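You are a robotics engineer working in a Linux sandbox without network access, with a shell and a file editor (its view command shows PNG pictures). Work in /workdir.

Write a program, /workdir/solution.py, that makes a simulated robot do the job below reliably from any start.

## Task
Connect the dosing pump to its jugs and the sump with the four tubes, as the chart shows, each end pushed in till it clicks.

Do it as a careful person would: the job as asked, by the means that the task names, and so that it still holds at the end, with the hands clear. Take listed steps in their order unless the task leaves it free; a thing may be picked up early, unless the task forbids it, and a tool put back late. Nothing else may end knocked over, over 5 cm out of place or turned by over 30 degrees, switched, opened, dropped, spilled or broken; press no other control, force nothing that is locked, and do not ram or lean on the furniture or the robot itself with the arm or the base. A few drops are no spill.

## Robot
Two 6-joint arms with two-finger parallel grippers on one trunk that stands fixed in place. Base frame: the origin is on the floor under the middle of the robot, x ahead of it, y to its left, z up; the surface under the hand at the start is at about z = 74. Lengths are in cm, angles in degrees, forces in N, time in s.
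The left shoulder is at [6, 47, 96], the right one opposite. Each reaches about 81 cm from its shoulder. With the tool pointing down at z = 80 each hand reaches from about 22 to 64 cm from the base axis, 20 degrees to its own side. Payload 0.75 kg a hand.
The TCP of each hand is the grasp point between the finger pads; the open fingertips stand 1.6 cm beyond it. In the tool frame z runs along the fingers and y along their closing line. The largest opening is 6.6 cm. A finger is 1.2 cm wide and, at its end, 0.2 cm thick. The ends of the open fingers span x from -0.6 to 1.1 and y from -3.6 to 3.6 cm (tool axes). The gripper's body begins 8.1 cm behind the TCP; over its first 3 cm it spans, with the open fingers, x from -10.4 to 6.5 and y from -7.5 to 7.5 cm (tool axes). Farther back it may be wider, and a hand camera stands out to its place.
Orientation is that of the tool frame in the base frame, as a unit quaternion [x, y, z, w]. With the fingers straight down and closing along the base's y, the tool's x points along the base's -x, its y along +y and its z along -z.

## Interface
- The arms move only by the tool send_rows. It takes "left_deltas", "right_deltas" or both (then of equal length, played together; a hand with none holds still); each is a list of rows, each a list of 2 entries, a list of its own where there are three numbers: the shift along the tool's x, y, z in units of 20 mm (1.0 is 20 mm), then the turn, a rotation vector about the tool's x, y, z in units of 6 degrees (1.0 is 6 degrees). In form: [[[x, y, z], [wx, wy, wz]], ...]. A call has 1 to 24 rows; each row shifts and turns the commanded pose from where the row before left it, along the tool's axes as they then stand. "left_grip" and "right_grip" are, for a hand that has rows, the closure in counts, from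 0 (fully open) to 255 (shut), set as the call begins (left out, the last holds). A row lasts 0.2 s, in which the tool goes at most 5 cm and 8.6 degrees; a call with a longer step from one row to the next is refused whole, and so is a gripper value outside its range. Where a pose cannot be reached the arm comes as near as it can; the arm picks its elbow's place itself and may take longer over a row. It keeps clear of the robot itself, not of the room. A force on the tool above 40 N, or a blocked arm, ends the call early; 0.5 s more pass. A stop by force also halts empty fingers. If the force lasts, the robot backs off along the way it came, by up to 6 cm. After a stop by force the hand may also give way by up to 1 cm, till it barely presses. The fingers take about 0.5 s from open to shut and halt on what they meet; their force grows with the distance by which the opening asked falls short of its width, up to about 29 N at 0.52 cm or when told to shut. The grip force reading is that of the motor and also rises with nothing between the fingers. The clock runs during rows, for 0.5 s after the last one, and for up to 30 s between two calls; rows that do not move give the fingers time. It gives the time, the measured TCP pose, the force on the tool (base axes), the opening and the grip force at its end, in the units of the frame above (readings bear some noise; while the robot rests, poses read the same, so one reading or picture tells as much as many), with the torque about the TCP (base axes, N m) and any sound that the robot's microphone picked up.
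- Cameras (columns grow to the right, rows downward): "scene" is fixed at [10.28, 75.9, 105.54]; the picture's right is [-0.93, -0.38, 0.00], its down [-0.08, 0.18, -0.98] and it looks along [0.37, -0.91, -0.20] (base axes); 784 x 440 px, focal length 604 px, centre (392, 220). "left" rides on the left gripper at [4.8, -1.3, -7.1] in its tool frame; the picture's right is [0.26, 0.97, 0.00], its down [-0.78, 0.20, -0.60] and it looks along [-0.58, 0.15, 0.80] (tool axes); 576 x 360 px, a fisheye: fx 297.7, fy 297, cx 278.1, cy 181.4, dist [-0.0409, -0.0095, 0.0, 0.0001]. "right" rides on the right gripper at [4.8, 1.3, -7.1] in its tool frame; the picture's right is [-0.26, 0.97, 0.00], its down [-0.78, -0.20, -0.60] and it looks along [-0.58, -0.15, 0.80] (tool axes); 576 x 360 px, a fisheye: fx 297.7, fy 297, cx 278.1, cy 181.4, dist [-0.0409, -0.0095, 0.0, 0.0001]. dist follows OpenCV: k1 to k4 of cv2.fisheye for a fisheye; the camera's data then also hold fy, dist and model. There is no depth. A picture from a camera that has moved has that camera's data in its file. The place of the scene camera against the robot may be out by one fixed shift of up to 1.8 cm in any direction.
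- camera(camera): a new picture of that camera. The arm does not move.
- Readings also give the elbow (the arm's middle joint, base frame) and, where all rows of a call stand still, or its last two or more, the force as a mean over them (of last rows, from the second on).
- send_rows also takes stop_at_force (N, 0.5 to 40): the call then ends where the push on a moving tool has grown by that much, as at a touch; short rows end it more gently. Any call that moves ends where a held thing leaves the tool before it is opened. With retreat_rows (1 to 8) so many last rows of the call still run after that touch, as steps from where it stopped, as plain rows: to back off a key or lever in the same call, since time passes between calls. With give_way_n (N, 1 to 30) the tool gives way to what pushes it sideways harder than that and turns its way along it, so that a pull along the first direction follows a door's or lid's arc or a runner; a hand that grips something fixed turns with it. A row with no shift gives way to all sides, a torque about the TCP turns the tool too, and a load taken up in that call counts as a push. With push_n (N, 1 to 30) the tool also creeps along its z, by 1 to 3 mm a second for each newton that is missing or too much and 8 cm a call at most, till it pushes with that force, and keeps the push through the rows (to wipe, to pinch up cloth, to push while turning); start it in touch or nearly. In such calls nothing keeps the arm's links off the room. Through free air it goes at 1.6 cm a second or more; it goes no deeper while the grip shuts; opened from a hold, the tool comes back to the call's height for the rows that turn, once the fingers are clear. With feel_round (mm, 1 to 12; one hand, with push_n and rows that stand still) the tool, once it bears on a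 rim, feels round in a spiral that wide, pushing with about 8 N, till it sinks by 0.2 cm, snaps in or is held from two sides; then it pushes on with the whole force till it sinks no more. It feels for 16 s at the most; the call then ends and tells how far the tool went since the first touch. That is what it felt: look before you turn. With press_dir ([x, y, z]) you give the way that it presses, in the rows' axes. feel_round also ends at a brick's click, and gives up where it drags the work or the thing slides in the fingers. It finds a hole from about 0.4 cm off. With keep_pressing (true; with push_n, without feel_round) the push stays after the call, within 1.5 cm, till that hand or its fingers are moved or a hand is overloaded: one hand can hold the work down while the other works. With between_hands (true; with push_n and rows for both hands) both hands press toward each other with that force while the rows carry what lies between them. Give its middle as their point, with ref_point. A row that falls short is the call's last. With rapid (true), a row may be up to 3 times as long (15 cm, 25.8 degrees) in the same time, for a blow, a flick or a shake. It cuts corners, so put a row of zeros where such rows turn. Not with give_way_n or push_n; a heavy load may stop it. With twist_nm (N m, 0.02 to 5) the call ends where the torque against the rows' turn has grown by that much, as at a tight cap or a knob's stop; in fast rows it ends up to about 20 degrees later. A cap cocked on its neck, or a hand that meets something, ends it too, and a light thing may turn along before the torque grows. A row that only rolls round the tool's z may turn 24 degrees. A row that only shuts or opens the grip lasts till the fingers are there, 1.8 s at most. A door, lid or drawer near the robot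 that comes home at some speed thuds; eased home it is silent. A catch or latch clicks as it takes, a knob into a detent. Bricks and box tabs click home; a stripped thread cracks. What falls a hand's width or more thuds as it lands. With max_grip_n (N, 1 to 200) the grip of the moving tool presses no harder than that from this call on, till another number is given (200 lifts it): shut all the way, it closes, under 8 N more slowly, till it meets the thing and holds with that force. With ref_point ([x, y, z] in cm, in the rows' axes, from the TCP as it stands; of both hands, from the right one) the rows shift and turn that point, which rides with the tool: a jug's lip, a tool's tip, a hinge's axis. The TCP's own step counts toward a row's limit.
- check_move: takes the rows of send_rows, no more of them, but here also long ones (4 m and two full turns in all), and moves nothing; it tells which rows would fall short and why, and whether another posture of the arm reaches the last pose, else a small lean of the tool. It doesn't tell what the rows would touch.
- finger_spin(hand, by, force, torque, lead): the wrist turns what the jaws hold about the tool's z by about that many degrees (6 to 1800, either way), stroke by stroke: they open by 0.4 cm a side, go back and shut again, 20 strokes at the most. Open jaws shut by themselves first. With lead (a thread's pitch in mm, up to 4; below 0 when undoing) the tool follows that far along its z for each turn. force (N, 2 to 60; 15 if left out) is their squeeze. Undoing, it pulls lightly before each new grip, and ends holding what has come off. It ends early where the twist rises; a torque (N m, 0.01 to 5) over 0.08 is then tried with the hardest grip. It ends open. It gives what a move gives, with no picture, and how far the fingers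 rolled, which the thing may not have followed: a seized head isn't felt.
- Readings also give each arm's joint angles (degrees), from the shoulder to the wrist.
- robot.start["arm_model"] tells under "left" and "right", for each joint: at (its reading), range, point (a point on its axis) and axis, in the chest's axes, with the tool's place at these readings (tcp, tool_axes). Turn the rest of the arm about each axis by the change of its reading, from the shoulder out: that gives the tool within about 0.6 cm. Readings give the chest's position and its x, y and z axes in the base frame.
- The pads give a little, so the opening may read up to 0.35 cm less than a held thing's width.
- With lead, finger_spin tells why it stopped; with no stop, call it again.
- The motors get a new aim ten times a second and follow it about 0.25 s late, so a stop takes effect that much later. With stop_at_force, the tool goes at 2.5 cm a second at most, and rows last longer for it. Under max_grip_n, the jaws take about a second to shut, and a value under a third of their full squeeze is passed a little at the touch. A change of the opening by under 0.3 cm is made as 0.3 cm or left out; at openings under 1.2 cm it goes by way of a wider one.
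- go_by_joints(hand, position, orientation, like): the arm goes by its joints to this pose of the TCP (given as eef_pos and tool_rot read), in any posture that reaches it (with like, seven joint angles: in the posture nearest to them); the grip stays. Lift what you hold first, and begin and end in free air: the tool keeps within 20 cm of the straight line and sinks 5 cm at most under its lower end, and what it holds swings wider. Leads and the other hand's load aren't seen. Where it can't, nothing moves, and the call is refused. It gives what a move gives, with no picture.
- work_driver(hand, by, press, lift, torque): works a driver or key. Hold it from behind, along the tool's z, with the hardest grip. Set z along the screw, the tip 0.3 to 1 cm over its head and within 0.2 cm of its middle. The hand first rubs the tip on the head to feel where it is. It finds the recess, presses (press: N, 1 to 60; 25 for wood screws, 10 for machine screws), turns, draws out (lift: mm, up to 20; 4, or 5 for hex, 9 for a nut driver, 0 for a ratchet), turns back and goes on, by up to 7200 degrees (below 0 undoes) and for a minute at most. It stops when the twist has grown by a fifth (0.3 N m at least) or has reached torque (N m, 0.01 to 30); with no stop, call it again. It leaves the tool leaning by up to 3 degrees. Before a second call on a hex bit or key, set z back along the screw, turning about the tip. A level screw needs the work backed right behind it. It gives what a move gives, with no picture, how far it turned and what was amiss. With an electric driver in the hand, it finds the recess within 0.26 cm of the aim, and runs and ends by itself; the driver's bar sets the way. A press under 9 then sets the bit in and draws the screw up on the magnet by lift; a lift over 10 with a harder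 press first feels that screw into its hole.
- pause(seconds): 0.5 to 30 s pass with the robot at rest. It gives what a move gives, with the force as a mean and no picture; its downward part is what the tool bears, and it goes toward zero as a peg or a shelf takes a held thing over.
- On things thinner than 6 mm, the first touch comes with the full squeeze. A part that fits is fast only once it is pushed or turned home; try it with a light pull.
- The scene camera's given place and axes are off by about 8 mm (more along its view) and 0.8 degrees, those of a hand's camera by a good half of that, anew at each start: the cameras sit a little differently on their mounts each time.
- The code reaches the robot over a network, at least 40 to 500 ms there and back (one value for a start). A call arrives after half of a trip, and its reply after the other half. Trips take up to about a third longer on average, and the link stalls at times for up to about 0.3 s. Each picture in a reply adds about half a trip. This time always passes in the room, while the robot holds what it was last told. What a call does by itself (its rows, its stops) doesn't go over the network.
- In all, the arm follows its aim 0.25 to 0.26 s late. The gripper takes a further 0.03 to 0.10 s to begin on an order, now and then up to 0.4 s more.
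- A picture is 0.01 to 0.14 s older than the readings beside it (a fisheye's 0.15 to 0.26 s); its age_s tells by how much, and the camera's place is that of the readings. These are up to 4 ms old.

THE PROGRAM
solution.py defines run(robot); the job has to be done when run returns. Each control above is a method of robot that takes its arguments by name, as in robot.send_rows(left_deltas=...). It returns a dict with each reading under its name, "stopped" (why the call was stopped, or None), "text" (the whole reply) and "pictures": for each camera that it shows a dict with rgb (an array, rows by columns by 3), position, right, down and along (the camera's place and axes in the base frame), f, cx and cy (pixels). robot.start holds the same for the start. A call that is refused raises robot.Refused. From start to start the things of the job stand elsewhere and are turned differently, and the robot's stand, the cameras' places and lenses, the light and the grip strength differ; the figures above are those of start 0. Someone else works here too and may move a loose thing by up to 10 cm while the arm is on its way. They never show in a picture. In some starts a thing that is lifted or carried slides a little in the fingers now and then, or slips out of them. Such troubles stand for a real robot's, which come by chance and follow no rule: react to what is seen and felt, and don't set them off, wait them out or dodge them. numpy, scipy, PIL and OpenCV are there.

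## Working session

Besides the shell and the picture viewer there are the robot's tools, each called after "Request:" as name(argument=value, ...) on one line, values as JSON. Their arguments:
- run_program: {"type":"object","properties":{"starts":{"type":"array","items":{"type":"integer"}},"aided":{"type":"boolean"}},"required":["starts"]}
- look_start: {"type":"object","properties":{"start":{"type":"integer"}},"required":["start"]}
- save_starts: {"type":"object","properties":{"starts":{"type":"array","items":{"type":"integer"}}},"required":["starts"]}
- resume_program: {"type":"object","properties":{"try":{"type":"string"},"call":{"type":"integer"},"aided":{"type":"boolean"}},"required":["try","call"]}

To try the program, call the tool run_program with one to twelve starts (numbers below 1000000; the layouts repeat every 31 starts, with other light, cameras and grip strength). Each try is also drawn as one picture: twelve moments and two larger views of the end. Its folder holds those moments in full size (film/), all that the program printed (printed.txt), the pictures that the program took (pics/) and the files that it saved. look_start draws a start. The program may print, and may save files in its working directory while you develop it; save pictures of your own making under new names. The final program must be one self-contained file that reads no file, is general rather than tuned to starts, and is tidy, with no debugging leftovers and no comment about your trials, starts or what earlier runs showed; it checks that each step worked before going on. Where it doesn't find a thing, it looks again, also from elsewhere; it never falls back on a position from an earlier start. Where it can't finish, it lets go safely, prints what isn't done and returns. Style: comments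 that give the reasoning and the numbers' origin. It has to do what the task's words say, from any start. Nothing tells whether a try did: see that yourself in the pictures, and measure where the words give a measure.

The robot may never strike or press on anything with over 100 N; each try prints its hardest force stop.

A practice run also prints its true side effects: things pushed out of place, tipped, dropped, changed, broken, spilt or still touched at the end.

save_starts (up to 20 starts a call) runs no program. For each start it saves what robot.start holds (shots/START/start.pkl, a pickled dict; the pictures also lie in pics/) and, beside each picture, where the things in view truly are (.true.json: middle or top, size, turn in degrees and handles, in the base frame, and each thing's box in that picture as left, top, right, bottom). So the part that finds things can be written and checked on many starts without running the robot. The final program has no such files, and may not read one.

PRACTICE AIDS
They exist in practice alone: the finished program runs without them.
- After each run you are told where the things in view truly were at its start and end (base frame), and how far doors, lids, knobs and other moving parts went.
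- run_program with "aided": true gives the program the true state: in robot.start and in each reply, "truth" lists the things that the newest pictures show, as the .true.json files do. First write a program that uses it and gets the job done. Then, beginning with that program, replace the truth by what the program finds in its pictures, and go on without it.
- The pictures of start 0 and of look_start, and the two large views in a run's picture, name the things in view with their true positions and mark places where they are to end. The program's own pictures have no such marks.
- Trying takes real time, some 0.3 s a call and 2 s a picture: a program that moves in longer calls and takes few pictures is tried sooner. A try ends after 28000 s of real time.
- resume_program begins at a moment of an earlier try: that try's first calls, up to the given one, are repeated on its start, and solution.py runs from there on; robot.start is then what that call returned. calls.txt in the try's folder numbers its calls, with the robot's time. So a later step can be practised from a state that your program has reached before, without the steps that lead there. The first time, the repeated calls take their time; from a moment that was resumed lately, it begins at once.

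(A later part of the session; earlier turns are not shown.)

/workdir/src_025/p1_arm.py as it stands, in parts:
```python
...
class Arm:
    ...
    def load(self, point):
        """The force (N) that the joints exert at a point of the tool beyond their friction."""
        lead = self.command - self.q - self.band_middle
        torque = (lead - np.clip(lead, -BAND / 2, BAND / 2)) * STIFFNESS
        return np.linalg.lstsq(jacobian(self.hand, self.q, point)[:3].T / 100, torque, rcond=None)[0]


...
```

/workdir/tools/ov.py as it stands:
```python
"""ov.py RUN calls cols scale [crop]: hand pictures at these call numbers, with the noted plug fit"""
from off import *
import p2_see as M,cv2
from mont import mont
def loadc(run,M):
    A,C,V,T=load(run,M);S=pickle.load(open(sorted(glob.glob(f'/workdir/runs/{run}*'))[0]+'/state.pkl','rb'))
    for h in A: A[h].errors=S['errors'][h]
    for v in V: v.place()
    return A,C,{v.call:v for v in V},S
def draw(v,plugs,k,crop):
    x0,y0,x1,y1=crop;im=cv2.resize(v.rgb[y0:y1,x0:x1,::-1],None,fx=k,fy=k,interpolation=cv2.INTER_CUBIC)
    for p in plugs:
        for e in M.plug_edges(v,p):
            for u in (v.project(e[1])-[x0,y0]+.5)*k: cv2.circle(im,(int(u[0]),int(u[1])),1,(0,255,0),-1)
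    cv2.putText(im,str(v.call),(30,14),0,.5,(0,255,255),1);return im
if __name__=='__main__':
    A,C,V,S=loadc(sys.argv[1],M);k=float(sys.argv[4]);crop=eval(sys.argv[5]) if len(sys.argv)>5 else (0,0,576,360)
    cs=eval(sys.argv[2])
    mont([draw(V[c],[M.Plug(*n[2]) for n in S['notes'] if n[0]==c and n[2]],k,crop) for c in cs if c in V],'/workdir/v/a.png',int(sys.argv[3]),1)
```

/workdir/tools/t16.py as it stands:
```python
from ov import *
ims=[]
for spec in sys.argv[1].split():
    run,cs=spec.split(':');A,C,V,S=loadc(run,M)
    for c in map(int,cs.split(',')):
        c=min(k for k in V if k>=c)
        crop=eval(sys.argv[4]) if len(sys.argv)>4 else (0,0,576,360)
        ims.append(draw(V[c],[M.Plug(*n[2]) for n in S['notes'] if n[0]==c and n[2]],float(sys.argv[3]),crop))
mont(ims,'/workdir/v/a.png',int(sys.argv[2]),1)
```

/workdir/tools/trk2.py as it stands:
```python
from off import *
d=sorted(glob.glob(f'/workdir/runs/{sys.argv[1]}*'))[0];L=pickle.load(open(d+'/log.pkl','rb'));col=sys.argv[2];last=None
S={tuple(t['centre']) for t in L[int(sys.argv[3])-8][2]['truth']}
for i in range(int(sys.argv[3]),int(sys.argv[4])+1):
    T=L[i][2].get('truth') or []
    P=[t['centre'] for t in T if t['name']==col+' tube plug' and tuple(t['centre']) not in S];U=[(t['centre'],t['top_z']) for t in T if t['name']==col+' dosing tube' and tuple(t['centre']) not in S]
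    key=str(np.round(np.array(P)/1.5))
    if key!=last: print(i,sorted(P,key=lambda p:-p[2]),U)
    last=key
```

Request:
run_program(starts=[160,166,99,203,216,222,227,228,217,218,219,220], aided=true)

```text
start 160: the program ran to its end; ended at 738 s after 395 calls; force stops 0; side effects: none; picture: runs/030_start160/film.png
truly, at the start (base frame, cm): red dosing tube middle [29.0, -1.5, 74.3]; red tube plug middle [25.3, -12.9, 74.8], turned 13.0 degrees; red tube plug middle [29.7, -11.9, 74.8], turned -168.0 degrees; blue dosing tube middle [22.8, 13.2, 74.4]; blue tube plug middle [22.6, 1.5, 74.8], turned -171.0 degrees; blue tube plug middle [27.1, 2.3, 74.8], turned -172.0 degrees; red dosing tube middle [26.2, -44.5, 74.4]; red tube plug middle [22.1, -33.6, 74.8], turned 11.0 degrees; red tube plug middle [26.6, -32.8, 74.8], turned -172.0 degrees; blue dosing tube middle [35.9, -34.4, 74.4]; blue tube plug middle [29.4, -24.6, 74.8], turned -160.0 degrees; blue tube plug middle [33.6, -22.9, 74.8], turned 25.0 degrees; buffer jug middle [42.2, 1.7, 79.9], turned -89.0 degrees; twin dosing pump middle [43.5, -15.9, 78.0], turned -96.0 degrees; calcium jug middle [45.9, 13.1, 79.9], turned -95.0 degrees; nano sump middle [47.1, -38.3, 79.3], turned -90.0 degrees
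truly, at the end (base frame, cm): red dosing tube middle [39.6, 1.2, 93.7]; red tube plug middle [43.0, 13.3, 85.7], turned 51.0 degrees; red tube plug middle [40.6, -8.6, 83.2], turned 148.0 degrees; blue dosing tube middle [42.5, -9.5, 93.7]; blue tube plug middle [39.3, 1.5, 85.7], turned 80.0 degrees; blue tube plug middle [39.6, -18.2, 83.1], turned -137.0 degrees; red dosing tube middle [37.4, -25.0, 82.5]; red tube plug middle [40.2, -12.9, 83.2], turned 24.0 degrees; red tube plug middle [42.5, -33.1, 85.8], turned -114.0 degrees; blue dosing tube middle [43.5, -29.0, 94.4]; blue tube plug middle [42.6, -39.4, 85.8], turned 78.0 degrees; blue tube plug middle [39.2, -22.4, 83.1], turned -39.0 degrees; nano sump middle [47.1, -38.3, 79.3], turned -90.0 degrees; twin dosing pump middle [43.5, -15.9, 78.0], turned -96.0 degrees
calls 396 taken 8 t 1101 cpu 43

start 166: the program ran to its end; ended at 679 s after 410 calls; force stops 0; side effects: none; picture: runs/030_start166/film.png
truly, at the start (base frame, cm): red dosing tube middle [31.7, 0.1, 74.4]; red tube plug middle [33.6, -11.4, 74.8], turned 24.0 degrees; red tube plug middle [37.9, -9.8, 74.8], turned -161.0 degrees; blue dosing tube middle [22.7, 10.5, 74.3]; blue tube plug middle [23.1, -1.2, 74.8], turned -168.0 degrees; blue tube plug middle [27.6, -0.1, 74.8], turned 16.0 degrees; red dosing tube middle [27.7, -22.8, 74.4]; red tube plug middle [25.2, -11.4, 74.8], turned 3.0 degrees; red tube plug middle [29.8, -11.3, 74.8], turned 179.0 degrees; blue dosing tube middle [34.6, -36.1, 74.4]; blue tube plug middle [34.7, -24.4, 74.8], turned 166.0 degrees; blue tube plug middle [39.2, -25.4, 74.8], turned -9.0 degrees; buffer jug middle [49.0, 6.0, 79.9], turned -105.0 degrees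; calcium jug middle [49.3, 19.4, 79.9], turned -85.0 degrees; twin dosing pump middle [49.4, -10.8, 78.0], turned -92.0 degrees; nano sump middle [52.8, -35.5, 79.3], turned -94.0 degrees
truly, at the end (base frame, cm): red dosing tube middle [48.5, 6.7, 93.3]; red tube plug middle [46.3, 19.1, 85.8], turned 58.0 degrees; red tube plug middle [46.0, -3.7, 83.1], turned -146.0 degrees; blue dosing tube middle [49.7, -4.1, 93.2]; blue tube plug middle [46.1, 6.7, 85.8], turned 102.0 degrees; blue tube plug middle [45.7, -13.3, 83.2], turned -90.0 degrees; red dosing tube middle [50.2, -17.9, 93.7]; red tube plug middle [48.7, -29.9, 85.8], turned 129.0 degrees; red tube plug middle [45.9, -8.0, 83.2], turned -26.0 degrees; blue dosing tube middle [49.4, -24.2, 92.5]; blue tube plug middle [48.2, -36.3, 85.7], turned 102.0 degrees; blue tube plug middle [45.6, -17.6, 83.2], turned -27.0 degrees; nano sump middle [52.8, -35.5, 79.3], turned -94.0 degrees; calcium jug middle [49.3, 19.3, 79.9], turned -85.0 degrees
calls 411 taken 8 t 1050 cpu 42

start 99: the program ran to its end; ended at 622 s after 379 calls; force stops 0; side effects: none; picture: runs/030_start99/film.png
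truly, at the start (base frame, cm): red dosing tube middle [39.5, -5.0, 74.3]; red tube plug middle [32.6, -14.6, 74.8], turned -19.0 degrees; red tube plug middle [36.9, -16.2, 74.8], turned 159.0 degrees; blue dosing tube middle [31.2, 6.4, 74.4]; blue tube plug middle [31.5, -5.3, 74.8], turned -169.0 degrees; blue tube plug middle [36.0, -4.3, 74.8], turned 44.0 degrees; red dosing tube middle [29.3, -40.6, 74.4]; red tube plug middle [29.0, -28.9, 74.8], turned -8.0 degrees; red tube plug middle [33.5, -29.7, 74.8], turned 168.0 degrees; blue dosing tube middle [42.4, -29.7, 74.4]; blue tube plug middle [40.9, -18.1, 74.8], turned 174.0 degrees; blue tube plug middle [45.5, -18.4, 74.8], turned -1.0 degrees; calcium jug middle [54.6, 14.8, 79.9], turned -95.0 degrees; buffer jug middle [59.1, 2.0, 79.9], turned -77.0 degrees; twin dosing pump middle [55.9, -14.9, 78.0], turned -95.0 degrees; nano sump middle [57.4, -38.5, 79.3], turned -79.0 degrees
truly, at the end (base frame, cm): red dosing tube middle [53.9, 2.7, 93.7]; red tube plug middle [51.6, 15.0, 85.7], turned 71.0 degrees; red tube plug middle [52.9, -7.6, 83.1], turned -163.0 degrees; blue dosing tube middle [57.9, -9.5, 92.8]; blue tube plug middle [56.2, 1.3, 85.8], turned 70.0 degrees; blue tube plug middle [52.0, -17.2, 83.2], turned -77.0 degrees; red dosing tube middle [55.6, -22.8, 93.5]; red tube plug middle [52.0, -34.2, 85.7], turned 98.0 degrees; red tube plug middle [52.5, -11.9, 83.2], turned -38.0 degrees; blue dosing tube middle [53.3, -28.3, 93.3]; blue tube plug middle [53.2, -40.5, 85.7], turned 103.0 degrees; blue tube plug middle [51.6, -21.4, 83.1], turned -27.0 degrees; nano sump middle [57.4, -38.5, 79.3], turned -79.0 degrees
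calls 380 taken 8 t 936 cpu 29

start 203: the program ran to its end; ended at 717 s after 369 calls; force stops 0; side effects: none; picture: runs/030_start203/film.png
truly, at the start (base frame, cm): red dosing tube middle [44.2, 27.3, 74.4]; red tube plug middle [41.0, 16.1, 74.8], turned -2.0 degrees; red tube plug middle [45.6, 15.7, 74.8], turned 173.0 degrees; blue dosing tube middle [33.2, 21.6, 74.4]; blue tube plug middle [28.6, 10.9, 74.8], turned 166.0 degrees; blue tube plug middle [33.1, 9.9, 74.8], turned -10.0 degrees; red dosing tube middle [45.2, -8.7, 74.6]; red tube plug middle [41.7, 1.4, 74.8], turned 7.0 degrees; red tube plug middle [46.3, 1.9, 74.8], turned -174.0 degrees; blue dosing tube middle [35.2, -16.5, 74.3]; blue tube plug middle [39.8, -5.7, 74.8], turned 144.0 degrees; blue tube plug middle [43.6, -8.3, 74.8], turned -30.0 degrees; nano sump middle [55.9, -22.4, 79.3], turned -77.0 degrees; twin dosing pump middle [55.4, 0.2, 78.0], turned -96.0 degrees; buffer jug middle [57.8, 17.5, 79.9], turned -79.0 degrees
truly, at the end (base frame, cm): red dosing tube middle [56.4, 17.6, 93.3]; red tube plug middle [55.1, 30.0, 85.7], turned 70.0 degrees; red tube plug middle [52.6, 7.5, 83.1], turned -132.0 degrees; blue dosing tube middle [56.1, 5.7, 93.8]; blue tube plug middle [54.8, 16.9, 85.7], turned 82.0 degrees; blue tube plug middle [51.6, -2.0, 83.1], turned -156.0 degrees; red dosing tube middle [54.3, -5.7, 93.3]; red tube plug middle [50.3, -18.4, 85.7], turned 89.0 degrees; red tube plug middle [52.1, 3.3, 83.1], turned -30.0 degrees; blue dosing tube middle [53.9, -13.9, 94.1]; blue tube plug middle [51.8, -24.6, 85.7], turned 121.0 degrees; blue tube plug middle [51.1, -6.2, 83.1], turned -35.0 degrees
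calls 370 taken 8 t 998 cpu 31

start 216: the program ran to its end; ended at 777 s after 393 calls; force stops 0; side effects: none; picture: runs/030_start216/film.png
truly, at the start (base frame, cm): red dosing tube middle [42.3, 11.3, 74.3]; red tube plug middle [36.0, 1.9, 74.8], turned -29.0 degrees; red tube plug middle [40.0, -0.4, 74.8], turned 149.0 degrees; blue dosing tube middle [24.8, 14.4, 74.4]; blue tube plug middle [25.8, 2.8, 74.8], turned -165.0 degrees; blue tube plug middle [30.3, 4.1, 74.8], turned 19.0 degrees; red dosing tube middle [24.6, -21.6, 74.4]; red tube plug middle [24.2, -9.9, 74.8], turned -7.0 degrees; red tube plug middle [28.8, -10.7, 74.8], turned 169.0 degrees; blue dosing tube middle [36.4, -19.0, 74.4]; blue tube plug middle [32.7, -7.9, 74.8], turned -175.0 degrees; blue tube plug middle [37.3, -7.4, 74.8], turned 10.0 degrees; buffer jug middle [52.4, 16.6, 79.9], turned -79.0 degrees; twin dosing pump middle [48.8, -0.7, 78.0], turned -90.0 degrees; calcium jug middle [50.6, 28.4, 79.9], turned -90.0 degrees; nano sump middle [51.2, -23.2, 79.3], turned -82.0 degrees
truly, at the end (base frame, cm): red dosing tube middle [49.1, 16.3, 93.4]; red tube plug middle [47.6, 28.4, 85.7], turned 100.0 degrees; red tube plug middle [45.3, 6.2, 83.1], turned -134.0 degrees; blue dosing tube middle [50.3, 4.5, 93.5]; blue tube plug middle [49.4, 16.0, 85.7], turned 68.0 degrees; blue tube plug middle [45.2, -3.4, 83.2], turned -157.0 degrees; red dosing tube middle [48.4, -7.0, 93.4]; red tube plug middle [46.1, -18.7, 85.7], turned 131.0 degrees; red tube plug middle [45.2, 2.0, 83.1], turned -24.0 degrees; blue dosing tube middle [49.0, -14.6, 94.0]; blue tube plug middle [46.9, -25.1, 85.7], turned 109.0 degrees; blue tube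 plug middle [45.3, -7.6, 83.2], turned -38.0 degrees; calcium jug middle [50.6, 28.4, 79.9], turned -90.0 degrees; nano sump middle [51.2, -23.2, 79.3], turned -82.0 degrees
calls 394 taken 8 t 1059 cpu 42

start 222: the program ran to its end; ended at 768 s after 471 calls; force stops 2, the hardest at 40 N; side effects: none; picture: runs/030_start222/film.png
truly, at the start (base frame, cm): red dosing tube middle [29.0, -1.5, 74.3]; red tube plug middle [25.3, -12.9, 74.8], turned 13.0 degrees; red tube plug middle [29.7, -11.9, 74.8], turned -168.0 degrees; blue dosing tube middle [22.8, 13.2, 74.4]; blue tube plug middle [22.6, 1.5, 74.8], turned -171.0 degrees; blue tube plug middle [27.1, 2.3, 74.8], turned -172.0 degrees; red dosing tube middle [26.2, -44.5, 74.4]; red tube plug middle [22.1, -33.6, 74.8], turned 11.0 degrees; red tube plug middle [26.6, -32.8, 74.8], turned -172.0 degrees; blue dosing tube middle [35.9, -34.4, 74.4]; blue tube plug middle [29.4, -24.6, 74.8], turned -160.0 degrees; blue tube plug middle [33.6, -22.9, 74.8], turned 25.0 degrees; buffer jug middle [42.2, 1.7, 79.9], turned -89.0 degrees; twin dosing pump middle [43.5, -15.9, 78.0], turned -96.0 degrees; calcium jug middle [45.9, 13.1, 79.9], turned -95.0 degrees; nano sump middle [47.1, -38.3, 79.3], turned -90.0 degrees
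truly, at the end (base frame, cm): red dosing tube middle [30.4, -5.9, 83.0]; red tube plug middle [31.5, 2.6, 85.9], turned 111.0 degrees; red tube plug middle [25.2, 2.5, 75.3], turned -174.0 degrees; blue dosing tube middle [44.1, -11.1, 93.3]; blue tube plug middle [39.4, -2.3, 85.8], turned 112.0 degrees; blue tube plug middle [39.7, -18.3, 83.1], turned -75.0 degrees; red dosing tube middle [37.3, -25.1, 82.5]; red tube plug middle [42.5, -33.1, 85.8], turned -114.0 degrees; blue dosing tube middle [43.8, -29.3, 94.3]; blue tube plug middle [42.6, -39.5, 85.8], turned 79.0 degrees; blue tube plug middle [39.3, -22.6, 83.2], turned -36.0 degrees; nano sump middle [47.1, -38.3, 79.3], turned -90.0 degrees; twin dosing pump middle [43.5, -16.1, 78.0], turned -96.0 degrees
calls 472 taken 7 t 1477 cpu 49

start 227: the program ran to its end; ended at 643 s after 367 calls; force stops 0; side effects: none; picture: runs/030_start227/film.png
truly, at the start (base frame, cm): red dosing tube middle [32.2, 2.6, 74.4]; red tube plug middle [30.8, -8.9, 74.8], turned 5.0 degrees; red tube plug middle [34.9, -8.7, 74.8], turned 178.0 degrees; blue dosing tube middle [32.6, 14.7, 74.4]; blue tube plug middle [26.9, 4.0, 74.8], turned 151.0 degrees; blue tube plug middle [33.7, 3.0, 74.8], turned -98.0 degrees; red dosing tube middle [26.2, -31.5, 74.4]; red tube plug middle [23.6, -20.1, 74.8], turned 3.0 degrees; red tube plug middle [28.2, -20.0, 74.8], turned 179.0 degrees; blue dosing tube middle [41.7, -25.4, 74.4]; blue tube plug middle [37.5, -14.5, 74.8], turned -172.0 degrees; blue tube plug middle [42.0, -13.7, 74.8], turned 13.0 degrees; nano sump middle [51.7, -34.3, 79.3], turned -89.0 degrees; twin dosing pump middle [51.9, -11.2, 78.0], turned -101.0 degrees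; buffer jug middle [47.3, 6.9, 79.9], turned -101.0 degrees; calcium jug middle [49.5, 19.0, 79.9], turned -90.0 degrees
truly, at the end (base frame, cm): red dosing tube middle [49.8, 6.8, 93.7]; red tube plug middle [46.6, 19.0, 85.7], turned 73.0 degrees; red tube plug middle [49.6, -3.7, 83.2], turned -156.0 degrees; blue dosing tube middle [50.0, -2.9, 92.9]; blue tube plug middle [44.3, 7.5, 85.8], turned 105.0 degrees; blue tube plug middle [47.9, -13.1, 83.2], turned -88.0 degrees; red dosing tube middle [44.2, -19.4, 84.6]; blue dosing tube middle [49.6, -25.2, 94.4]; blue tube plug middle [47.2, -35.6, 85.7], turned 88.0 degrees; blue tube plug middle [47.1, -17.4, 83.2], turned -37.0 degrees; nano sump middle [51.7, -34.3, 79.3], turned -89.0 degrees
calls 368 taken 8 t 998 cpu 33

start 228: the program ran to its end; ended at 685 s after 396 calls; force stops 0; side effects: none; picture: runs/030_start228/film.png
truly, at the start (base frame, cm): red dosing tube middle [31.7, 0.1, 74.4]; red tube plug middle [33.6, -11.4, 74.8], turned 24.0 degrees; red tube plug middle [37.9, -9.8, 74.8], turned -161.0 degrees; blue dosing tube middle [22.7, 10.5, 74.3]; blue tube plug middle [23.1, -1.2, 74.8], turned -168.0 degrees; blue tube plug middle [27.6, -0.1, 74.8], turned 16.0 degrees; red dosing tube middle [27.7, -22.8, 74.4]; red tube plug middle [25.2, -11.4, 74.8], turned 3.0 degrees; red tube plug middle [29.8, -11.3, 74.8], turned 179.0 degrees; blue dosing tube middle [34.6, -36.1, 74.4]; blue tube plug middle [34.7, -24.4, 74.8], turned 166.0 degrees; blue tube plug middle [39.2, -25.4, 74.8], turned -9.0 degrees; buffer jug middle [49.0, 6.0, 79.9], turned -105.0 degrees; calcium jug middle [49.3, 19.4, 79.9], turned -85.0 degrees; twin dosing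 pump middle [49.4, -10.8, 78.0], turned -92.0 degrees; nano sump middle [52.8, -35.5, 79.3], turned -94.0 degrees
truly, at the end (base frame, cm): red dosing tube middle [48.5, 6.6, 93.2]; red tube plug middle [46.3, 19.1, 85.7], turned 60.0 degrees; red tube plug middle [45.9, -3.8, 83.1], turned -145.0 degrees; blue dosing tube middle [49.7, -4.1, 92.9]; blue tube plug middle [46.1, 6.7, 85.7], turned 83.0 degrees; blue tube plug middle [45.7, -13.3, 83.2], turned -72.0 degrees; red dosing tube middle [50.0, -18.0, 93.8]; red tube plug middle [48.7, -29.9, 85.7], turned 129.0 degrees; red tube plug middle [45.8, -8.0, 83.2], turned -23.0 degrees; blue dosing tube middle [49.2, -24.2, 92.6]; blue tube plug middle [48.2, -36.2, 85.8], turned 99.0 degrees; blue tube plug middle [45.5, -17.6, 83.1], turned -39.0 degrees; nano sump middle [52.8, -35.5, 79.3], turned -94.0 degrees; calcium jug middle [49.3, 19.4, 79.9], turned -85.0 degrees
calls 397 taken 8 t 1035 cpu 42

start 217: the program ran to its end; ended at 707 s after 373 calls; force stops 0; side effects: none; picture: runs/030_start217/film.png
truly, at the start (base frame, cm): red dosing tube middle [35.8, 4.9, 74.3]; red tube plug middle [29.0, -4.7, 74.8], turned -19.0 degrees; red tube plug middle [33.3, -6.3, 74.8], turned 158.0 degrees; blue dosing tube middle [30.5, 20.3, 74.4]; blue tube plug middle [28.7, 8.7, 74.8], turned -179.0 degrees; blue tube plug middle [33.3, 8.9, 74.8], turned 6.0 degrees; red dosing tube middle [28.1, -34.3, 74.4]; red tube plug middle [26.5, -22.7, 74.8], turned -2.0 degrees; red tube plug middle [31.1, -23.0, 74.8], turned 175.0 degrees; blue dosing tube middle [38.6, -32.1, 74.4]; blue tube plug middle [37.3, -20.5, 74.8], turned 173.0 degrees; blue tube plug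 middle [41.9, -20.9, 74.8], turned -2.0 degrees; buffer jug middle [50.6, 12.3, 79.9], turned -107.0 degrees; calcium jug middle [50.6, 24.3, 79.9], turned -91.0 degrees; twin dosing pump middle [52.0, -5.0, 78.0], turned -85.0 degrees; nano sump middle [50.9, -29.0, 79.3], turned -88.0 degrees
truly, at the end (base frame, cm): red dosing tube middle [49.9, 12.0, 93.5]; red tube plug middle [47.5, 24.4, 85.7], turned 71.0 degrees; red tube plug middle [47.8, 1.6, 83.1], turned -138.0 degrees; blue dosing tube middle [51.0, 1.7, 93.6]; blue tube plug middle [47.7, 13.2, 85.7], turned 78.0 degrees; blue tube plug middle [48.7, -7.9, 83.2], turned -135.0 degrees; red dosing tube middle [49.7, -12.4, 93.6]; red tube plug middle [46.1, -24.0, 85.7], turned 109.0 degrees; red tube plug middle [48.2, -2.6, 83.2], turned -36.0 degrees; blue dosing tube middle [49.9, -20.3, 94.4]; blue tube plug middle [46.4, -30.4, 85.8], turned 95.0 degrees; blue tube plug middle [49.1, -12.2, 83.2], turned -37.0 degrees; nano sump middle [50.9, -29.0, 79.3], turned -88.0 degrees; calcium jug middle [50.5, 24.3, 79.9], turned -91.0 degrees
calls 374 taken 8 t 999 cpu 33

start 218: the program ran to its end; ended at 824 s after 452 calls; force stops 0; side effects: none; picture: runs/030_start218/film.png
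truly, at the start (base frame, cm): red dosing tube middle [42.0, 14.3, 74.5]; red tube plug middle [42.3, 2.1, 74.8], turned -8.0 degrees; red tube plug middle [50.5, 5.5, 74.8], turned 28.0 degrees; blue dosing tube middle [38.5, 9.7, 74.4]; blue tube plug middle [33.5, -0.9, 74.8], turned 165.0 degrees; blue tube plug middle [38.0, -1.9, 74.8], turned 123.0 degrees; red dosing tube middle [36.7, -28.2, 74.5]; red tube plug middle [33.0, -16.5, 74.8], turned 8.0 degrees; red tube plug middle [38.2, -17.0, 74.8], turned -37.0 degrees; blue dosing tube middle [42.7, -26.4, 74.8]; blue tube plug middle [45.4, -15.4, 74.7], turned 171.0 degrees; blue tube plug middle [48.2, -16.5, 74.8], turned 161.0 degrees; nano sump middle [57.8, -22.3, 79.3], turned -86.0 degrees; twin dosing pump middle [57.0, -0.2, 78.0], turned -89.0 degrees; buffer jug middle [58.1, 17.8, 79.9], turned -92.0 degrees; calcium jug middle [58.0, 28.2, 79.9], turned -91.0 degrees
truly, at the end (base frame, cm): red dosing tube middle [56.7, 16.4, 93.6]; red tube plug middle [55.0, 28.3, 85.7], turned 73.0 degrees; red tube plug middle [53.3, 6.8, 83.1], turned -134.0 degrees; blue dosing tube middle [56.5, 6.1, 93.9]; blue tube plug middle [55.1, 17.9, 85.7], turned 77.0 degrees; blue tube plug middle [53.4, -2.8, 83.1], turned -169.0 degrees; red dosing tube middle [54.0, -5.5, 94.4]; red tube plug middle [52.9, -17.4, 85.8], turned 120.0 degrees; red tube plug middle [53.4, 2.5, 83.1], turned -60.0 degrees; blue dosing tube middle [50.5, -16.5, 85.0]; blue tube plug middle [53.4, -23.8, 85.8], turned -94.0 degrees; blue tube plug middle [53.4, -7.0, 83.1], turned -112.0 degrees
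calls 453 taken 8 t 1214 cpu 60

start 219: the program ran to its end; ended at 733 s after 373 calls; force stops 0; side effects: none; picture: runs/030_start219/film.png
truly, at the start (base frame, cm): red dosing tube middle [40.3, 8.0, 74.4]; red tube plug middle [40.4, -3.6, 74.8], turned 14.0 degrees; red tube plug middle [44.9, -2.7, 74.8], turned -170.0 degrees; blue dosing tube middle [29.5, 21.6, 74.4]; blue tube plug middle [29.2, 9.9, 74.8], turned -171.0 degrees; blue tube plug middle [33.8, 10.8, 74.8], turned 13.0 degrees; red dosing tube middle [34.7, -35.8, 74.5]; red tube plug middle [28.9, -25.7, 74.8], turned 17.0 degrees; red tube plug middle [33.8, -24.0, 74.8], turned -37.0 degrees; blue dosing tube middle [37.7, -28.3, 74.4]; blue tube plug middle [40.6, -16.7, 74.8], turned 155.0 degrees; blue tube plug middle [44.6, -19.3, 74.8], turned -15.0 degrees; buffer jug middle [51.1, 12.4, 79.9], turned -93.0 degrees; calcium jug middle [53.0, 23.8, 79.9], turned -88.0 degrees; twin dosing pump middle [56.4, -4.4, 78.0], turned -92.0 degrees; nano sump middle [55.4, -26.9, 79.3], turned -92.0 degrees
truly, at the end (base frame, cm): red dosing tube middle [53.8, 12.3, 93.9]; red tube plug middle [50.0, 23.7, 85.7], turned 82.0 degrees; red tube plug middle [53.1, 2.7, 83.1], turned -134.0 degrees; blue dosing tube middle [54.2, 2.5, 92.7]; blue tube plug middle [48.1, 12.4, 85.8], turned 50.0 degrees; blue tube plug middle [52.7, -6.9, 83.1], turned -101.0 degrees; red dosing tube middle [54.6, -11.2, 94.4]; red tube plug middle [51.1, -21.6, 85.7], turned 113.0 degrees; red tube plug middle [53.0, -1.5, 83.1], turned -33.0 degrees; blue dosing tube middle [53.1, -16.4, 93.3]; blue tube plug middle [50.9, -27.9, 85.7], turned 90.0 degrees; blue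 tube plug middle [52.6, -11.1, 83.2], turned -26.0 degrees
calls 374 taken 8 t 1035 cpu 32

start 220: the program ran to its end; ended at 718 s after 407 calls; force stops 0; side effects: none; picture: runs/030_start220/film.png
truly, at the start (base frame, cm): red dosing tube middle [45.2, 15.6, 74.3]; red tube plug middle [40.0, 6.1, 74.8], turned -30.0 degrees; red tube plug middle [44.0, 3.7, 74.8], turned 148.0 degrees; blue dosing tube middle [27.6, -0.9, 74.3]; blue tube plug middle [29.8, -12.3, 74.8], turned -158.0 degrees; blue tube plug middle [34.1, -10.6, 74.8], turned -161.0 degrees; red dosing tube middle [36.1, -37.1, 74.6]; red tube plug middle [27.6, -28.7, 74.8], turned -115.0 degrees; red tube plug middle [34.4, -25.1, 74.8], turned -74.0 degrees; blue dosing tube middle [34.6, -31.7, 74.8]; blue tube plug middle [40.0, -21.7, 74.9], turned -44.0 degrees; blue tube plug middle [43.7, -25.1, 74.7], turned -60.0 degrees; nano sump middle [57.6, -34.3, 79.3], turned -97.0 degrees; twin dosing pump middle [54.8, -9.0, 78.0], turned -81.0 degrees; buffer jug middle [57.2, 8.2, 79.9], turned -88.0 degrees; calcium jug middle [54.2, 19.0, 79.9], turned -88.0 degrees
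truly, at the end (base frame, cm): red dosing tube middle [52.4, 6.1, 90.6]; red tube plug middle [51.2, 18.9, 85.7], turned 70.0 degrees; red tube plug middle [50.1, -2.7, 83.1], turned -155.0 degrees; blue dosing tube middle [57.1, -3.1, 92.5]; blue tube plug middle [54.2, 8.2, 85.7], turned 81.0 degrees; blue tube plug middle [51.6, -12.2, 83.1], turned -95.0 degrees; red dosing tube middle [55.3, -16.9, 93.9]; red tube plug middle [53.8, -28.6, 85.7], turned 105.0 degrees; red tube plug middle [50.8, -6.9, 83.2], turned -17.0 degrees; blue dosing tube middle [54.7, -22.9, 92.8]; blue tube plug middle [53.0, -34.9, 85.7], turned 98.0 degrees; blue tube plug middle [52.2, -16.4, 83.1], turned -31.0 degrees
calls 408 taken 8 t 1035 cpu 39
```

```bash
cd /workdir/tools && python notes.py 030_start222; python notes.py 030 | grep "P:\|##\|SHOULDER\|@" | grep -v "All eight"
```

```text
## 030_start222
50 buffer jug R c6.8 (23,2) h-77 dip-0 0 -17 curl-1 DETOUR held.70 lay(26,8)
72 buffer jug L c0.6 (26,8) h-129 dip-1 40 0 curl-1 held.86 n-90 d-140 <16:.58 19:-1.08!>
118 pump B in R c0.9 (26,-10) h176 dip38 40 24 held.79 n70 <13:.56 16:.98!>
152 calcium jug L c3.7 (25,-12) h-76 dip-1 33 -24 curl-1 held.52 n-110 d180 <16:.59 19:-1.02!>
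201 pump A in L c1.0 (28,14) h162 dip55 40 0 held.75 n-10 <3:0.48 5:0.48 7:0.48> @-0.20 0 <3:0.44 5:0.44 7:0.44> @0.20 0 <3:0.38 5:0.37 7:0.37> @-0.38 0 <3:0.54 5:0.54 7:0.54> @0 0.20 <3:0.61 5:0.61 7:0.61> @0 -0.20 <3:0.22 5:0.22 7:0.22> @0.38 0 <3:0.39 5:0.39 7:0.39>
   304 P: pump A in: the plug does not go into the pump A in lay(26,1)
   307 P: Giving up the tube from the calcium jug to the pump A in: the left arm stopped: stopped in row 4 (left hand): F at 40 N
   311 P: The left hand stays where it is: the left arm stopped: stopped in row 6 (left hand): F at 40 N
311 sump A R c2.2 (27,-33) h100 dip-1 40 0 curl-1 held.89 n-110 d170 <13:.76 16:.99!>
353 pump A out R c0.1 (28,-38) h141 dip33 40 0 held.76 n-40 <19:.60 19:-1.03!>
390 sump B R c1.0 (30,-25) h116 dip1 40 -10 curl1. held.80 n100 d160 <10:.53 13:.89!>
434 pump B out R c0.6 (30,-32) h-151 dip33 33 0 held.49 n-10 <19:.51 19:.94!>
   471 P: No plug has clicked into: pump A in
## 030_start160
## 030_start166
117 pump B in R c0.1 (33,2) h145 dip34 40 0 held.70 n70 <19:.95 19:-1.18 19:-1.53> SHOULDER <16:.61 19:.93!>
## 030_start203
## 030_start216
## 030_start217
## 030_start218
96 pump B in L c1.2 (39,14) h155 dip45 40 0 held.62 n-10 <3:.05 5:.06 7:.05> @-0.20 0 <3:0.03 5:.08 7:.17> @0.20 0 <3:0.01 5:0.01 7:0.01> @-0.38 0 <16:.52 19:-1.01!>
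   361 P: sump B: the plug does not lie as it did
## 030_start219
## 030_start220
   320 P: sump B: the plug does not lie as it did
## 030_start222
201 pump A in L c1.0 (28,14) h162 dip55 40 0 held.75 n-10 <3:0.48 5:0.48 7:0.48> @-0.20 0 <3:0.44 5:0.44 7:0.44> @0.20 0 <3:0.38 5:0.37 7:0.37> @-0.38 0 <3:0.54 5:0.54 7:0.54> @0 0.20 <3:0.61 5:0.61 7:0.61> @0 -0.20 <3:0.22 5:0.22 7:0.22> @0.38 0 <3:0.39 5:0.39 7:0.39>
   304 P: pump A in: the plug does not go into the pump A in lay(26,1)
   307 P: Giving up the tube from the calcium jug to the pump A in: the left arm stopped: stopped in row 4 (left hand): F at 40 N
   311 P: The left hand stays where it is: the left arm stopped: stopped in row 6 (left hand): F at 40 N
   471 P: No plug has clicked into: pump A in
## 030_start227
## 030_start228
## 030_start99
```

View /workdir/runs/030_start222/film.png

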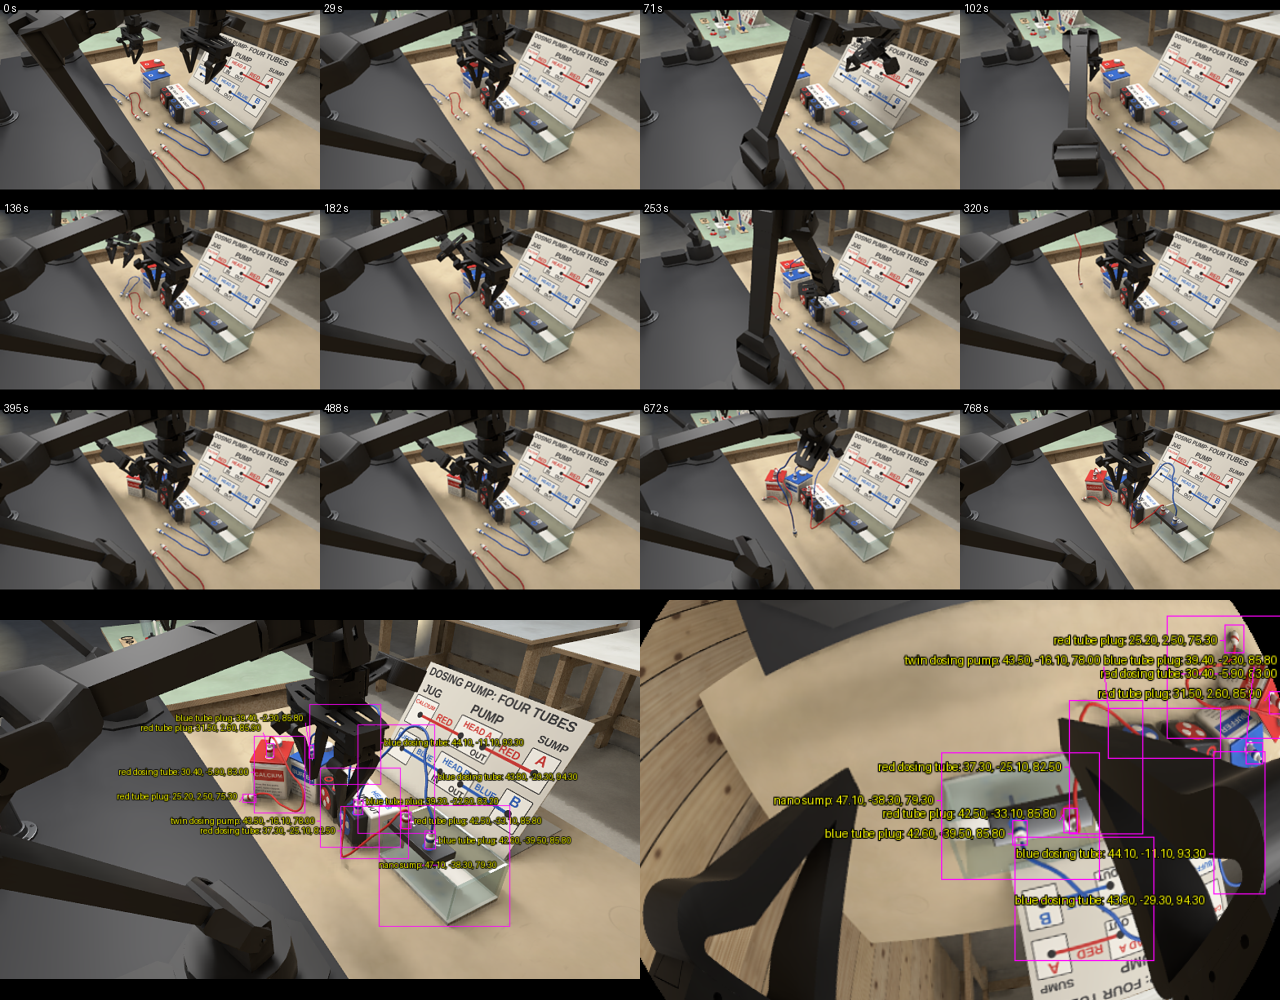

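```bash
cd /workdir/tools && python notes.py 030_start222 150 235 | cut -c1-170; python t16.py "030_start222:162,172,199,201,204,206,214,217,219,222,235,294" 3 0.9
```

```text
## 030_start222
152 way calcium jug (3.70 left [25.41 -12.09 74.77] [.25 -.97 .01] (33 -24 2.00) True -1.00)
156 pick view [-.02 -.05 -.04] [.23 -.97 -.00] .80 err[.33 .28 -.07]
158 pick view [-.04 -.08 -.13] [.22 -.97 -.01] .82 err[.30 .25 -.16]
160 down 1.30 0 .10
161 down .50 0 .05
163 down 0 1 .16
164 closed 1.29 [-.50 .00 1.18] [.84 .00 .54]
166 held [-.43 -.03 1.04] [.84 .01 .54] (.52 .51) err[.42 .28 -.04]
169 hang [31.00 13.77 111.00] 180.00 0 [-53.19 12.31 61.34 -.80 104.76 -157.73]
171 hang [31.00 13.77 111.00] 180.00 0 [-53.69 13.10 60.28 .00 105.79 55.11]
172 hang [31.00 13.77 111.00] 180.00 0 [-40.72 -18.62 114.76 -43.83 40.90 116.20]
173 hang [32.04 13.77 111.00] 180.00 0 [-39.64 -16.67 114.03 -45.12 41.33 117.78]
174 hang [38.04 13.77 92.48] 180.00 1 [-30.80 10.00 119.84 -77.71 39.41 157.28]
174 insert calcium jug left -110
177 hold change -.02 -.00 .96
177 ring [.08 .19 .07] .99
179 hold change .17 -.00 .96
179 ring [.04 .15 .05] .99
182 hold change .21 -.00 .92
182 ring [.05 .16 .02] .89
186 at 0 0 [.01 -.02 -.02] [-.00 .00 -1.00] <3:.17 5:.29 7:.39 10:.47 13:.55 16:.59 19:-1.02!>
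199 new? ()
201 new? (([28.48 14.48 76.43] [-.54 .18 -.82] .70))
201 way pump A in (.99 left [28.48 14.48 76.43] [-.54 .18 -.82] (40 0 3.20) True 0)
203 pick view [-.18 -.11 .27] [-.53 .16 -.83] .77 err[-.21 .26 .40]
205 pick view [-.07 -.09 -.05] [-.54 .17 -.82] .72 err[-.11 .29 .09]
207 down 1.30 0 .17
208 down .50 0 .03
209 down 0 0 .05
210 closed 1.37 [-.36 .00 .73] [.77 .00 .64]
212 held [-.35 -.04 .90] [.77 .01 .64] (.75 .75) err[-.10 .33 -.05]
212 insert pump A in left -10
215 hold change .81 -.00 .96
215 ring [-.06 -.05 -.01] .99
217 hold change .47 -.00 .96
217 ring [-.09 -.04 -.01] 1.00
220 hold change .15 -.00 .96
220 ring [-.09 -.05 -.01] .99
224 at 0 0 [.03 -.26 .49] [.05 -.02 -1.00] <3:0.48 5:0.48 7:0.48>
233 hold change .40 -.00 .96
233 ring [-.08 -.03 -.02] 1.00
```

View /workdir/v/a.png

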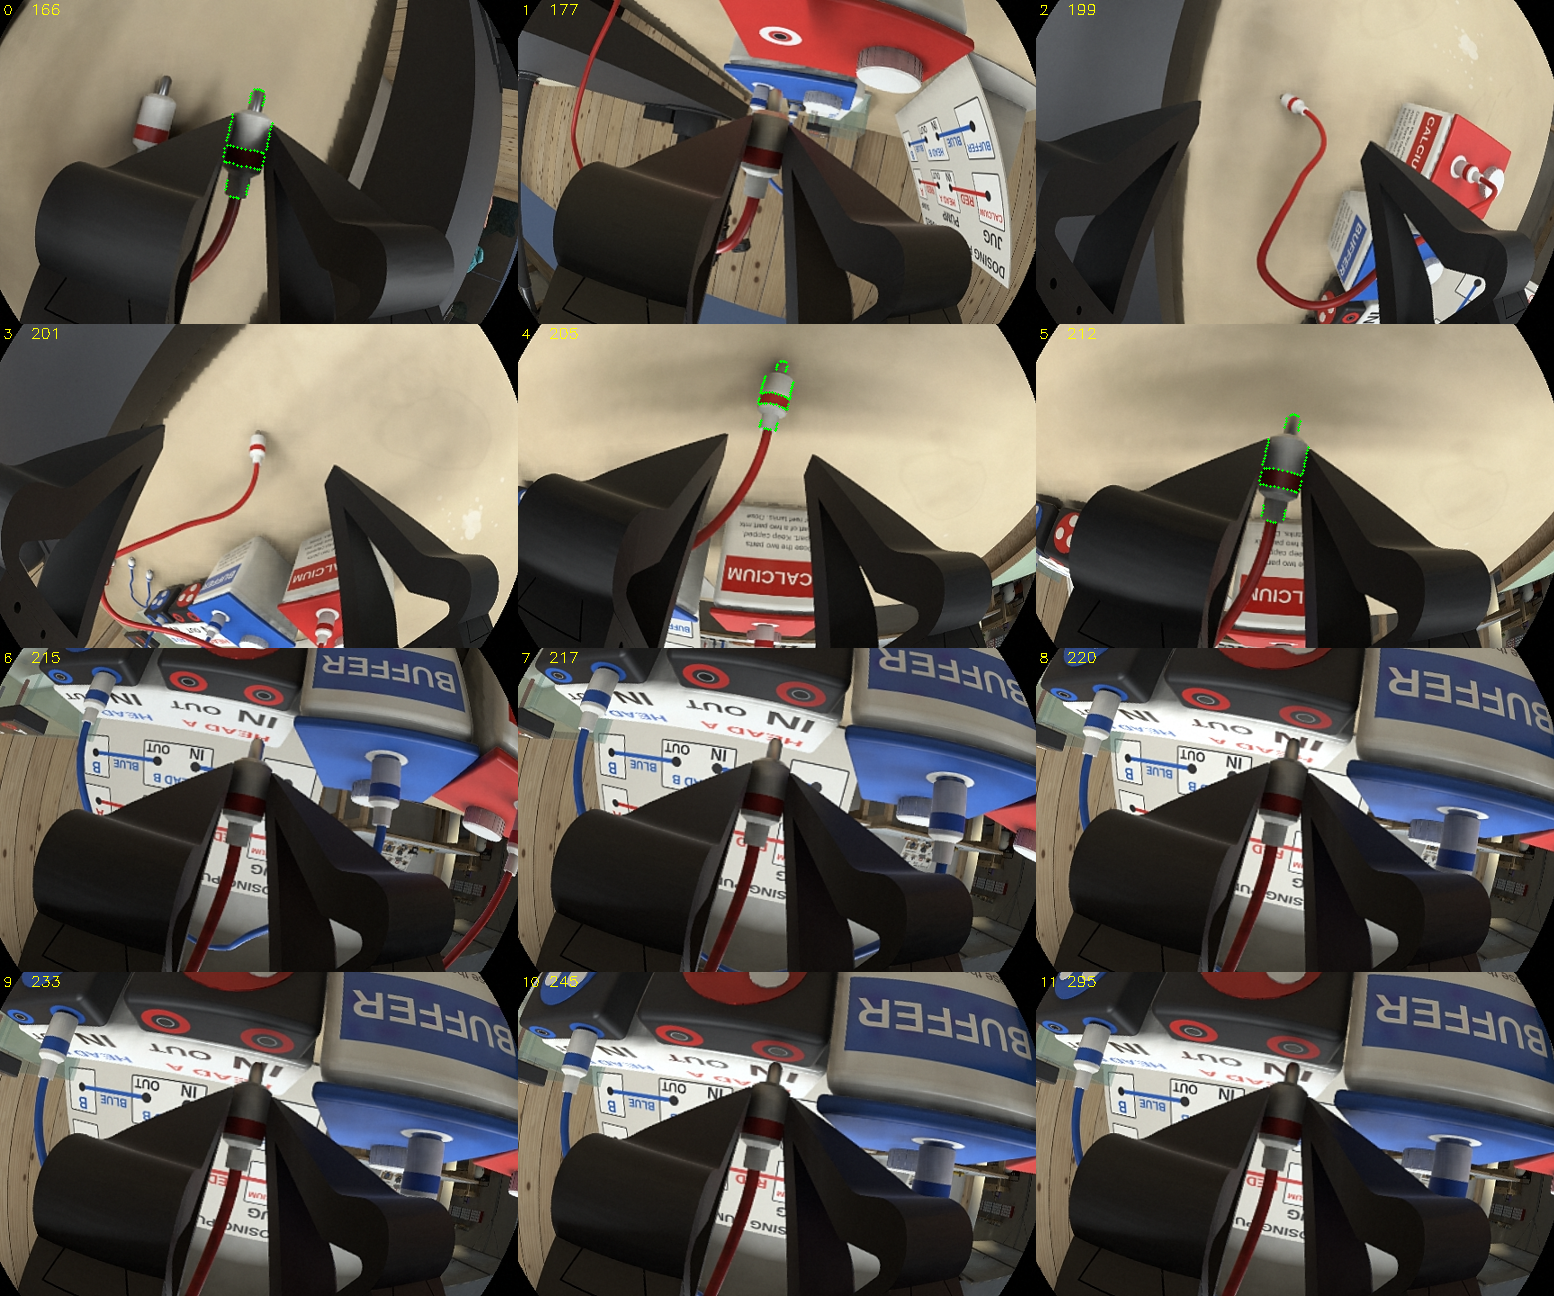

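```bash
cd /workdir/tools && cat > t48.py <<'EOF'
"""t48 RUN name: true place of a thing over the calls"""
import sys,glob,pickle,numpy as np
d=sorted(glob.glob(f'/workdir/runs/{sys.argv[1]}*'))[0];L=pickle.load(open(d+'/log.pkl','rb'));last={};seen={}
for c,(n,k,r) in enumerate(L):
    for t in r.get('truth') or []:
        if 'tube' in t['name']: continue
        p=np.array(t['centre']);nm=t['name']
        if nm not in last or np.linalg.norm(p-last[nm])>.25: print(c,'(last seen %s)'%seen.get(nm),nm,p,t.get('turn'),t.get('tilt'));last[nm]=p
        seen[nm]=c
EOF
python t48.py 030_start222; python notes.py 030_start222 50 150 | cut -c1-150; python trk2.py 030_start222 blue 100 150 | tail -30
```

```text
0 (last seen None) buffer jug [42.2  1.7 79.9] None 0
0 (last seen None) twin dosing pump [ 43.5 -15.9  78. ] None 0
0 (last seen None) calcium jug [45.9 13.1 79.9] None 0
0 (last seen None) nano sump [ 47.1 -38.3  79.3] None 0
15 (last seen None) tubing chart [ 70.7 -20.4  87.3] None 0
213 (last seen 212) buffer jug [41.8 -1.3 79.9] None 0
213 (last seen 212) calcium jug [38.9  7.4 80.9] None 9
214 (last seen 213) calcium jug [36.6  6.9 81.2] None 14
218 (last seen 217) calcium jug [35.7  6.5 80.3] None 4
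221 (last seen 220) calcium jug [35.3  6.2 79.9] None 0
230 (last seen 229) calcium jug [35.8  6.5 80.3] None 6
235 (last seen 234) calcium jug [35.5  6.3 80.1] None 2
255 (last seen 254) calcium jug [36.   6.7 80.5] None 9
257 (last seen 256) calcium jug [35.9  6.5 80.3] None 6
259 (last seen 258) calcium jug [35.6  6.3 80. ] None 2
280 (last seen 279) calcium jug [36.1  6.6 80.5] None 8
282 (last seen 281) calcium jug [35.9  6.5 80.3] None 6
291 (last seen 290) calcium jug [35.7  6.4 80.1] None 3
296 (last seen 295) calcium jug [36.   6.5 80.3] None 6
298 (last seen 297) calcium jug [35.6  6.2 79.9] None 0
306 (last seen 305) calcium jug [36.6  6.8 81.4] None 16
307 (last seen 306) calcium jug [35.   6.  79.9] None 0
308 (last seen 307) calcium jug [35.3  6.3 80.2] None 4
309 (last seen 308) calcium jug [35.   6.  79.9] None 0
310 (last seen 309) calcium jug [35.5  6.5 80.5] None 8
311 (last seen 310) calcium jug [33.1  4.8 79.9] None 0
313 (last seen 311) calcium jug [33.2  5.1 79.9] None 0
385 (last seen 384) buffer jug [42.1 -1.2 79.9] None 0

## 030_start222
50 survey .33 ((jug 8) (jug 9) (pump 8) (pump 9) (plug 8) (plug 9) (plug 6) (plug 9) (plug 8) (pump 11) (pump 14) (plug 4) (port 1) (sump 5) (sump 4) 
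50 plugs ((red [25.41 -12.09 74.77] -75.79) (red [29.87 -11.05 74.77] -76.01) (blue [27.18 3.16 74.76] -76.58) (blue [30.04 -24.90 74.72] 116.21) (blu
50 way buffer jug (6.83 right [22.62 2.24 74.74] [.23 -.97 .00] (0 -17 2.00) False -1.00)
52 pick view [-.00 -.06 -.04] [.19 -.98 -.01] .94 err[.13 .10 -.11]
54 pick view [-.03 -.04 -.06] [.19 -.98 -.02] .89 err[.11 .11 -.13]
56 down 1.30 0 .13
57 down .50 0 .10
58 down 0 0 .05
59 closed 1.32 [-.39 -.00 1.44] [1.00 -.00 -.01]
61 held [-.37 .05 1.36] [1.00 -.01 -.02] (.70 .69) err[.16 .09 -.01]
61 lay down [26.00 8.18 74.75] [-.74 -.67 .00] (-1.23 0)
70 new? ()
72 new? (([25.95 7.95 74.75] [-.63 -.77 .01] .99) ([28.11 5.97 74.82] [-.67 -.74 -.02] .92))
72 way buffer jug (.57 left [25.95 7.95 74.75] [-.63 -.77 .01] (40 0 2.40) True -1.00)
74 pick view [.01 .03 -.00] [-.64 -.77 .01] .96 err[.07 .21 -.04]
76 pick view [.01 .00 -.00] [-.63 -.77 .01] .94 err[.08 .19 -.05]
78 down 1.30 0 .12
79 down .50 0 .17
81 down 0 1 .05
82 closed 1.40 [-.34 .00 .75] [.76 .00 .64]
84 held [-.30 -.02 .64] [.76 -.00 .65] (.85 .86) err[.17 .20 .03]
86 hang [31.00 10.00 111.00] -140.00 0 [-56.56 20.40 49.50 -.18 108.81 -109.60]
87 hang [31.00 10.00 111.00] -140.00 0 [-56.59 21.21 48.11 .10 109.87 32.00]
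88 hang [31.00 10.00 111.00] -140.00 0 [-66.60 -4.41 91.70 24.07 62.19 33.39]
89 hang [31.01 -5.06 111.00] -140.00 0 [-73.93 26.30 49.90 25.99 75.28 31.28]
90 hang [35.60 -1.20 92.49] -140.00 0 [-66.63 25.13 87.21 34.58 39.56 16.48]
90 insert buffer jug left -90
93 hold change .08 .00 1.00
93 ring [-.04 .14 .10] 1.00
95 hold change .18 .00 1.00
95 ring [-.03 .14 .10] 1.00
98 hold change .13 .00 1.00
98 ring [-.04 .16 .06] .98
102 at 0 0 [.11 -.03 .08] [.01 -.01 -1.00] <3:.14 5:.29 7:.37 10:.48 13:.53 16:.58 19:-1.08!>
116 new? ()
118 new? (([26.28 -10.03 76.33] [-.78 .05 -.62] .80))
118 way pump B in (.93 right [26.28 -10.03 76.33] [-.78 .05 -.62] (40 24 3.20) True 0)
120 pick view [-.02 .01 .11] [-.78 .07 -.62] .89 err[.30 .22 -.03]
122 pick view [-.02 -.03 .02] [-.78 .07 -.62] .84 err[.29 .19 -.12]
124 down 1.30 0 .08
125 down .50 0 .03
126 down 0 0 .06
127 closed 1.37 [-.33 .00 .69] [.76 .00 .65]
129 held [-.22 .04 .53] [.76 .01 .65] (.79 .76) err[.23 .31 -.02]
129 insert pump B in right 70
133 hold change .15 .00 1.00
133 ring [.04 .04 .06] .99
135 hold change .06 .00 1.00
135 ring [.03 .02 .07] 1.00
138 hold change .13 .00 1.00
138 ring [.02 .02 .09] 1.00
142 at 0 0 [-.03 -.05 -.08] [.01 -.01 -1.00]
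100 [[39.1, 1.6, 86.9], [25.4, -10.2, 76.1]] [([37.0, -9.1, 87.3], 92.3)]
106 [[39.2, 1.6, 86.2], [25.5, -10.2, 76.1]] [([37.3, -9.1, 86.8], 91.7)]
128 [[39.2, 1.7, 85.8], [26.0, -9.1, 79.7]] [([37.9, -8.5, 88.7], 92.3)]
130 [[36.6, -18.3, 87.7], [39.2, 1.7, 85.8]] [([43.8, -8.6, 93.6], 95.9)]
131 [[38.6, -21.0, 90.0], [39.2, 1.7, 85.8]] [([42.4, -9.4, 95.8], 99.0)]
132 [[38.5, -21.0, 87.4], [39.2, 1.7, 85.8]] [([42.4, -9.7, 94.6], 97.8)]
134 [[39.7, -18.1, 86.0], [39.2, 1.7, 85.8]] [([43.1, -8.3, 94.6], 99.0)]
139 [[39.2, 1.7, 85.8], [39.5, -18.1, 84.5]] [([43.0, -8.6, 93.9], 98.4)]
148 [[39.2, 1.7, 85.8], [39.5, -18.2, 83.1]] [([43.0, -8.8, 93.1], 97.6)]
```

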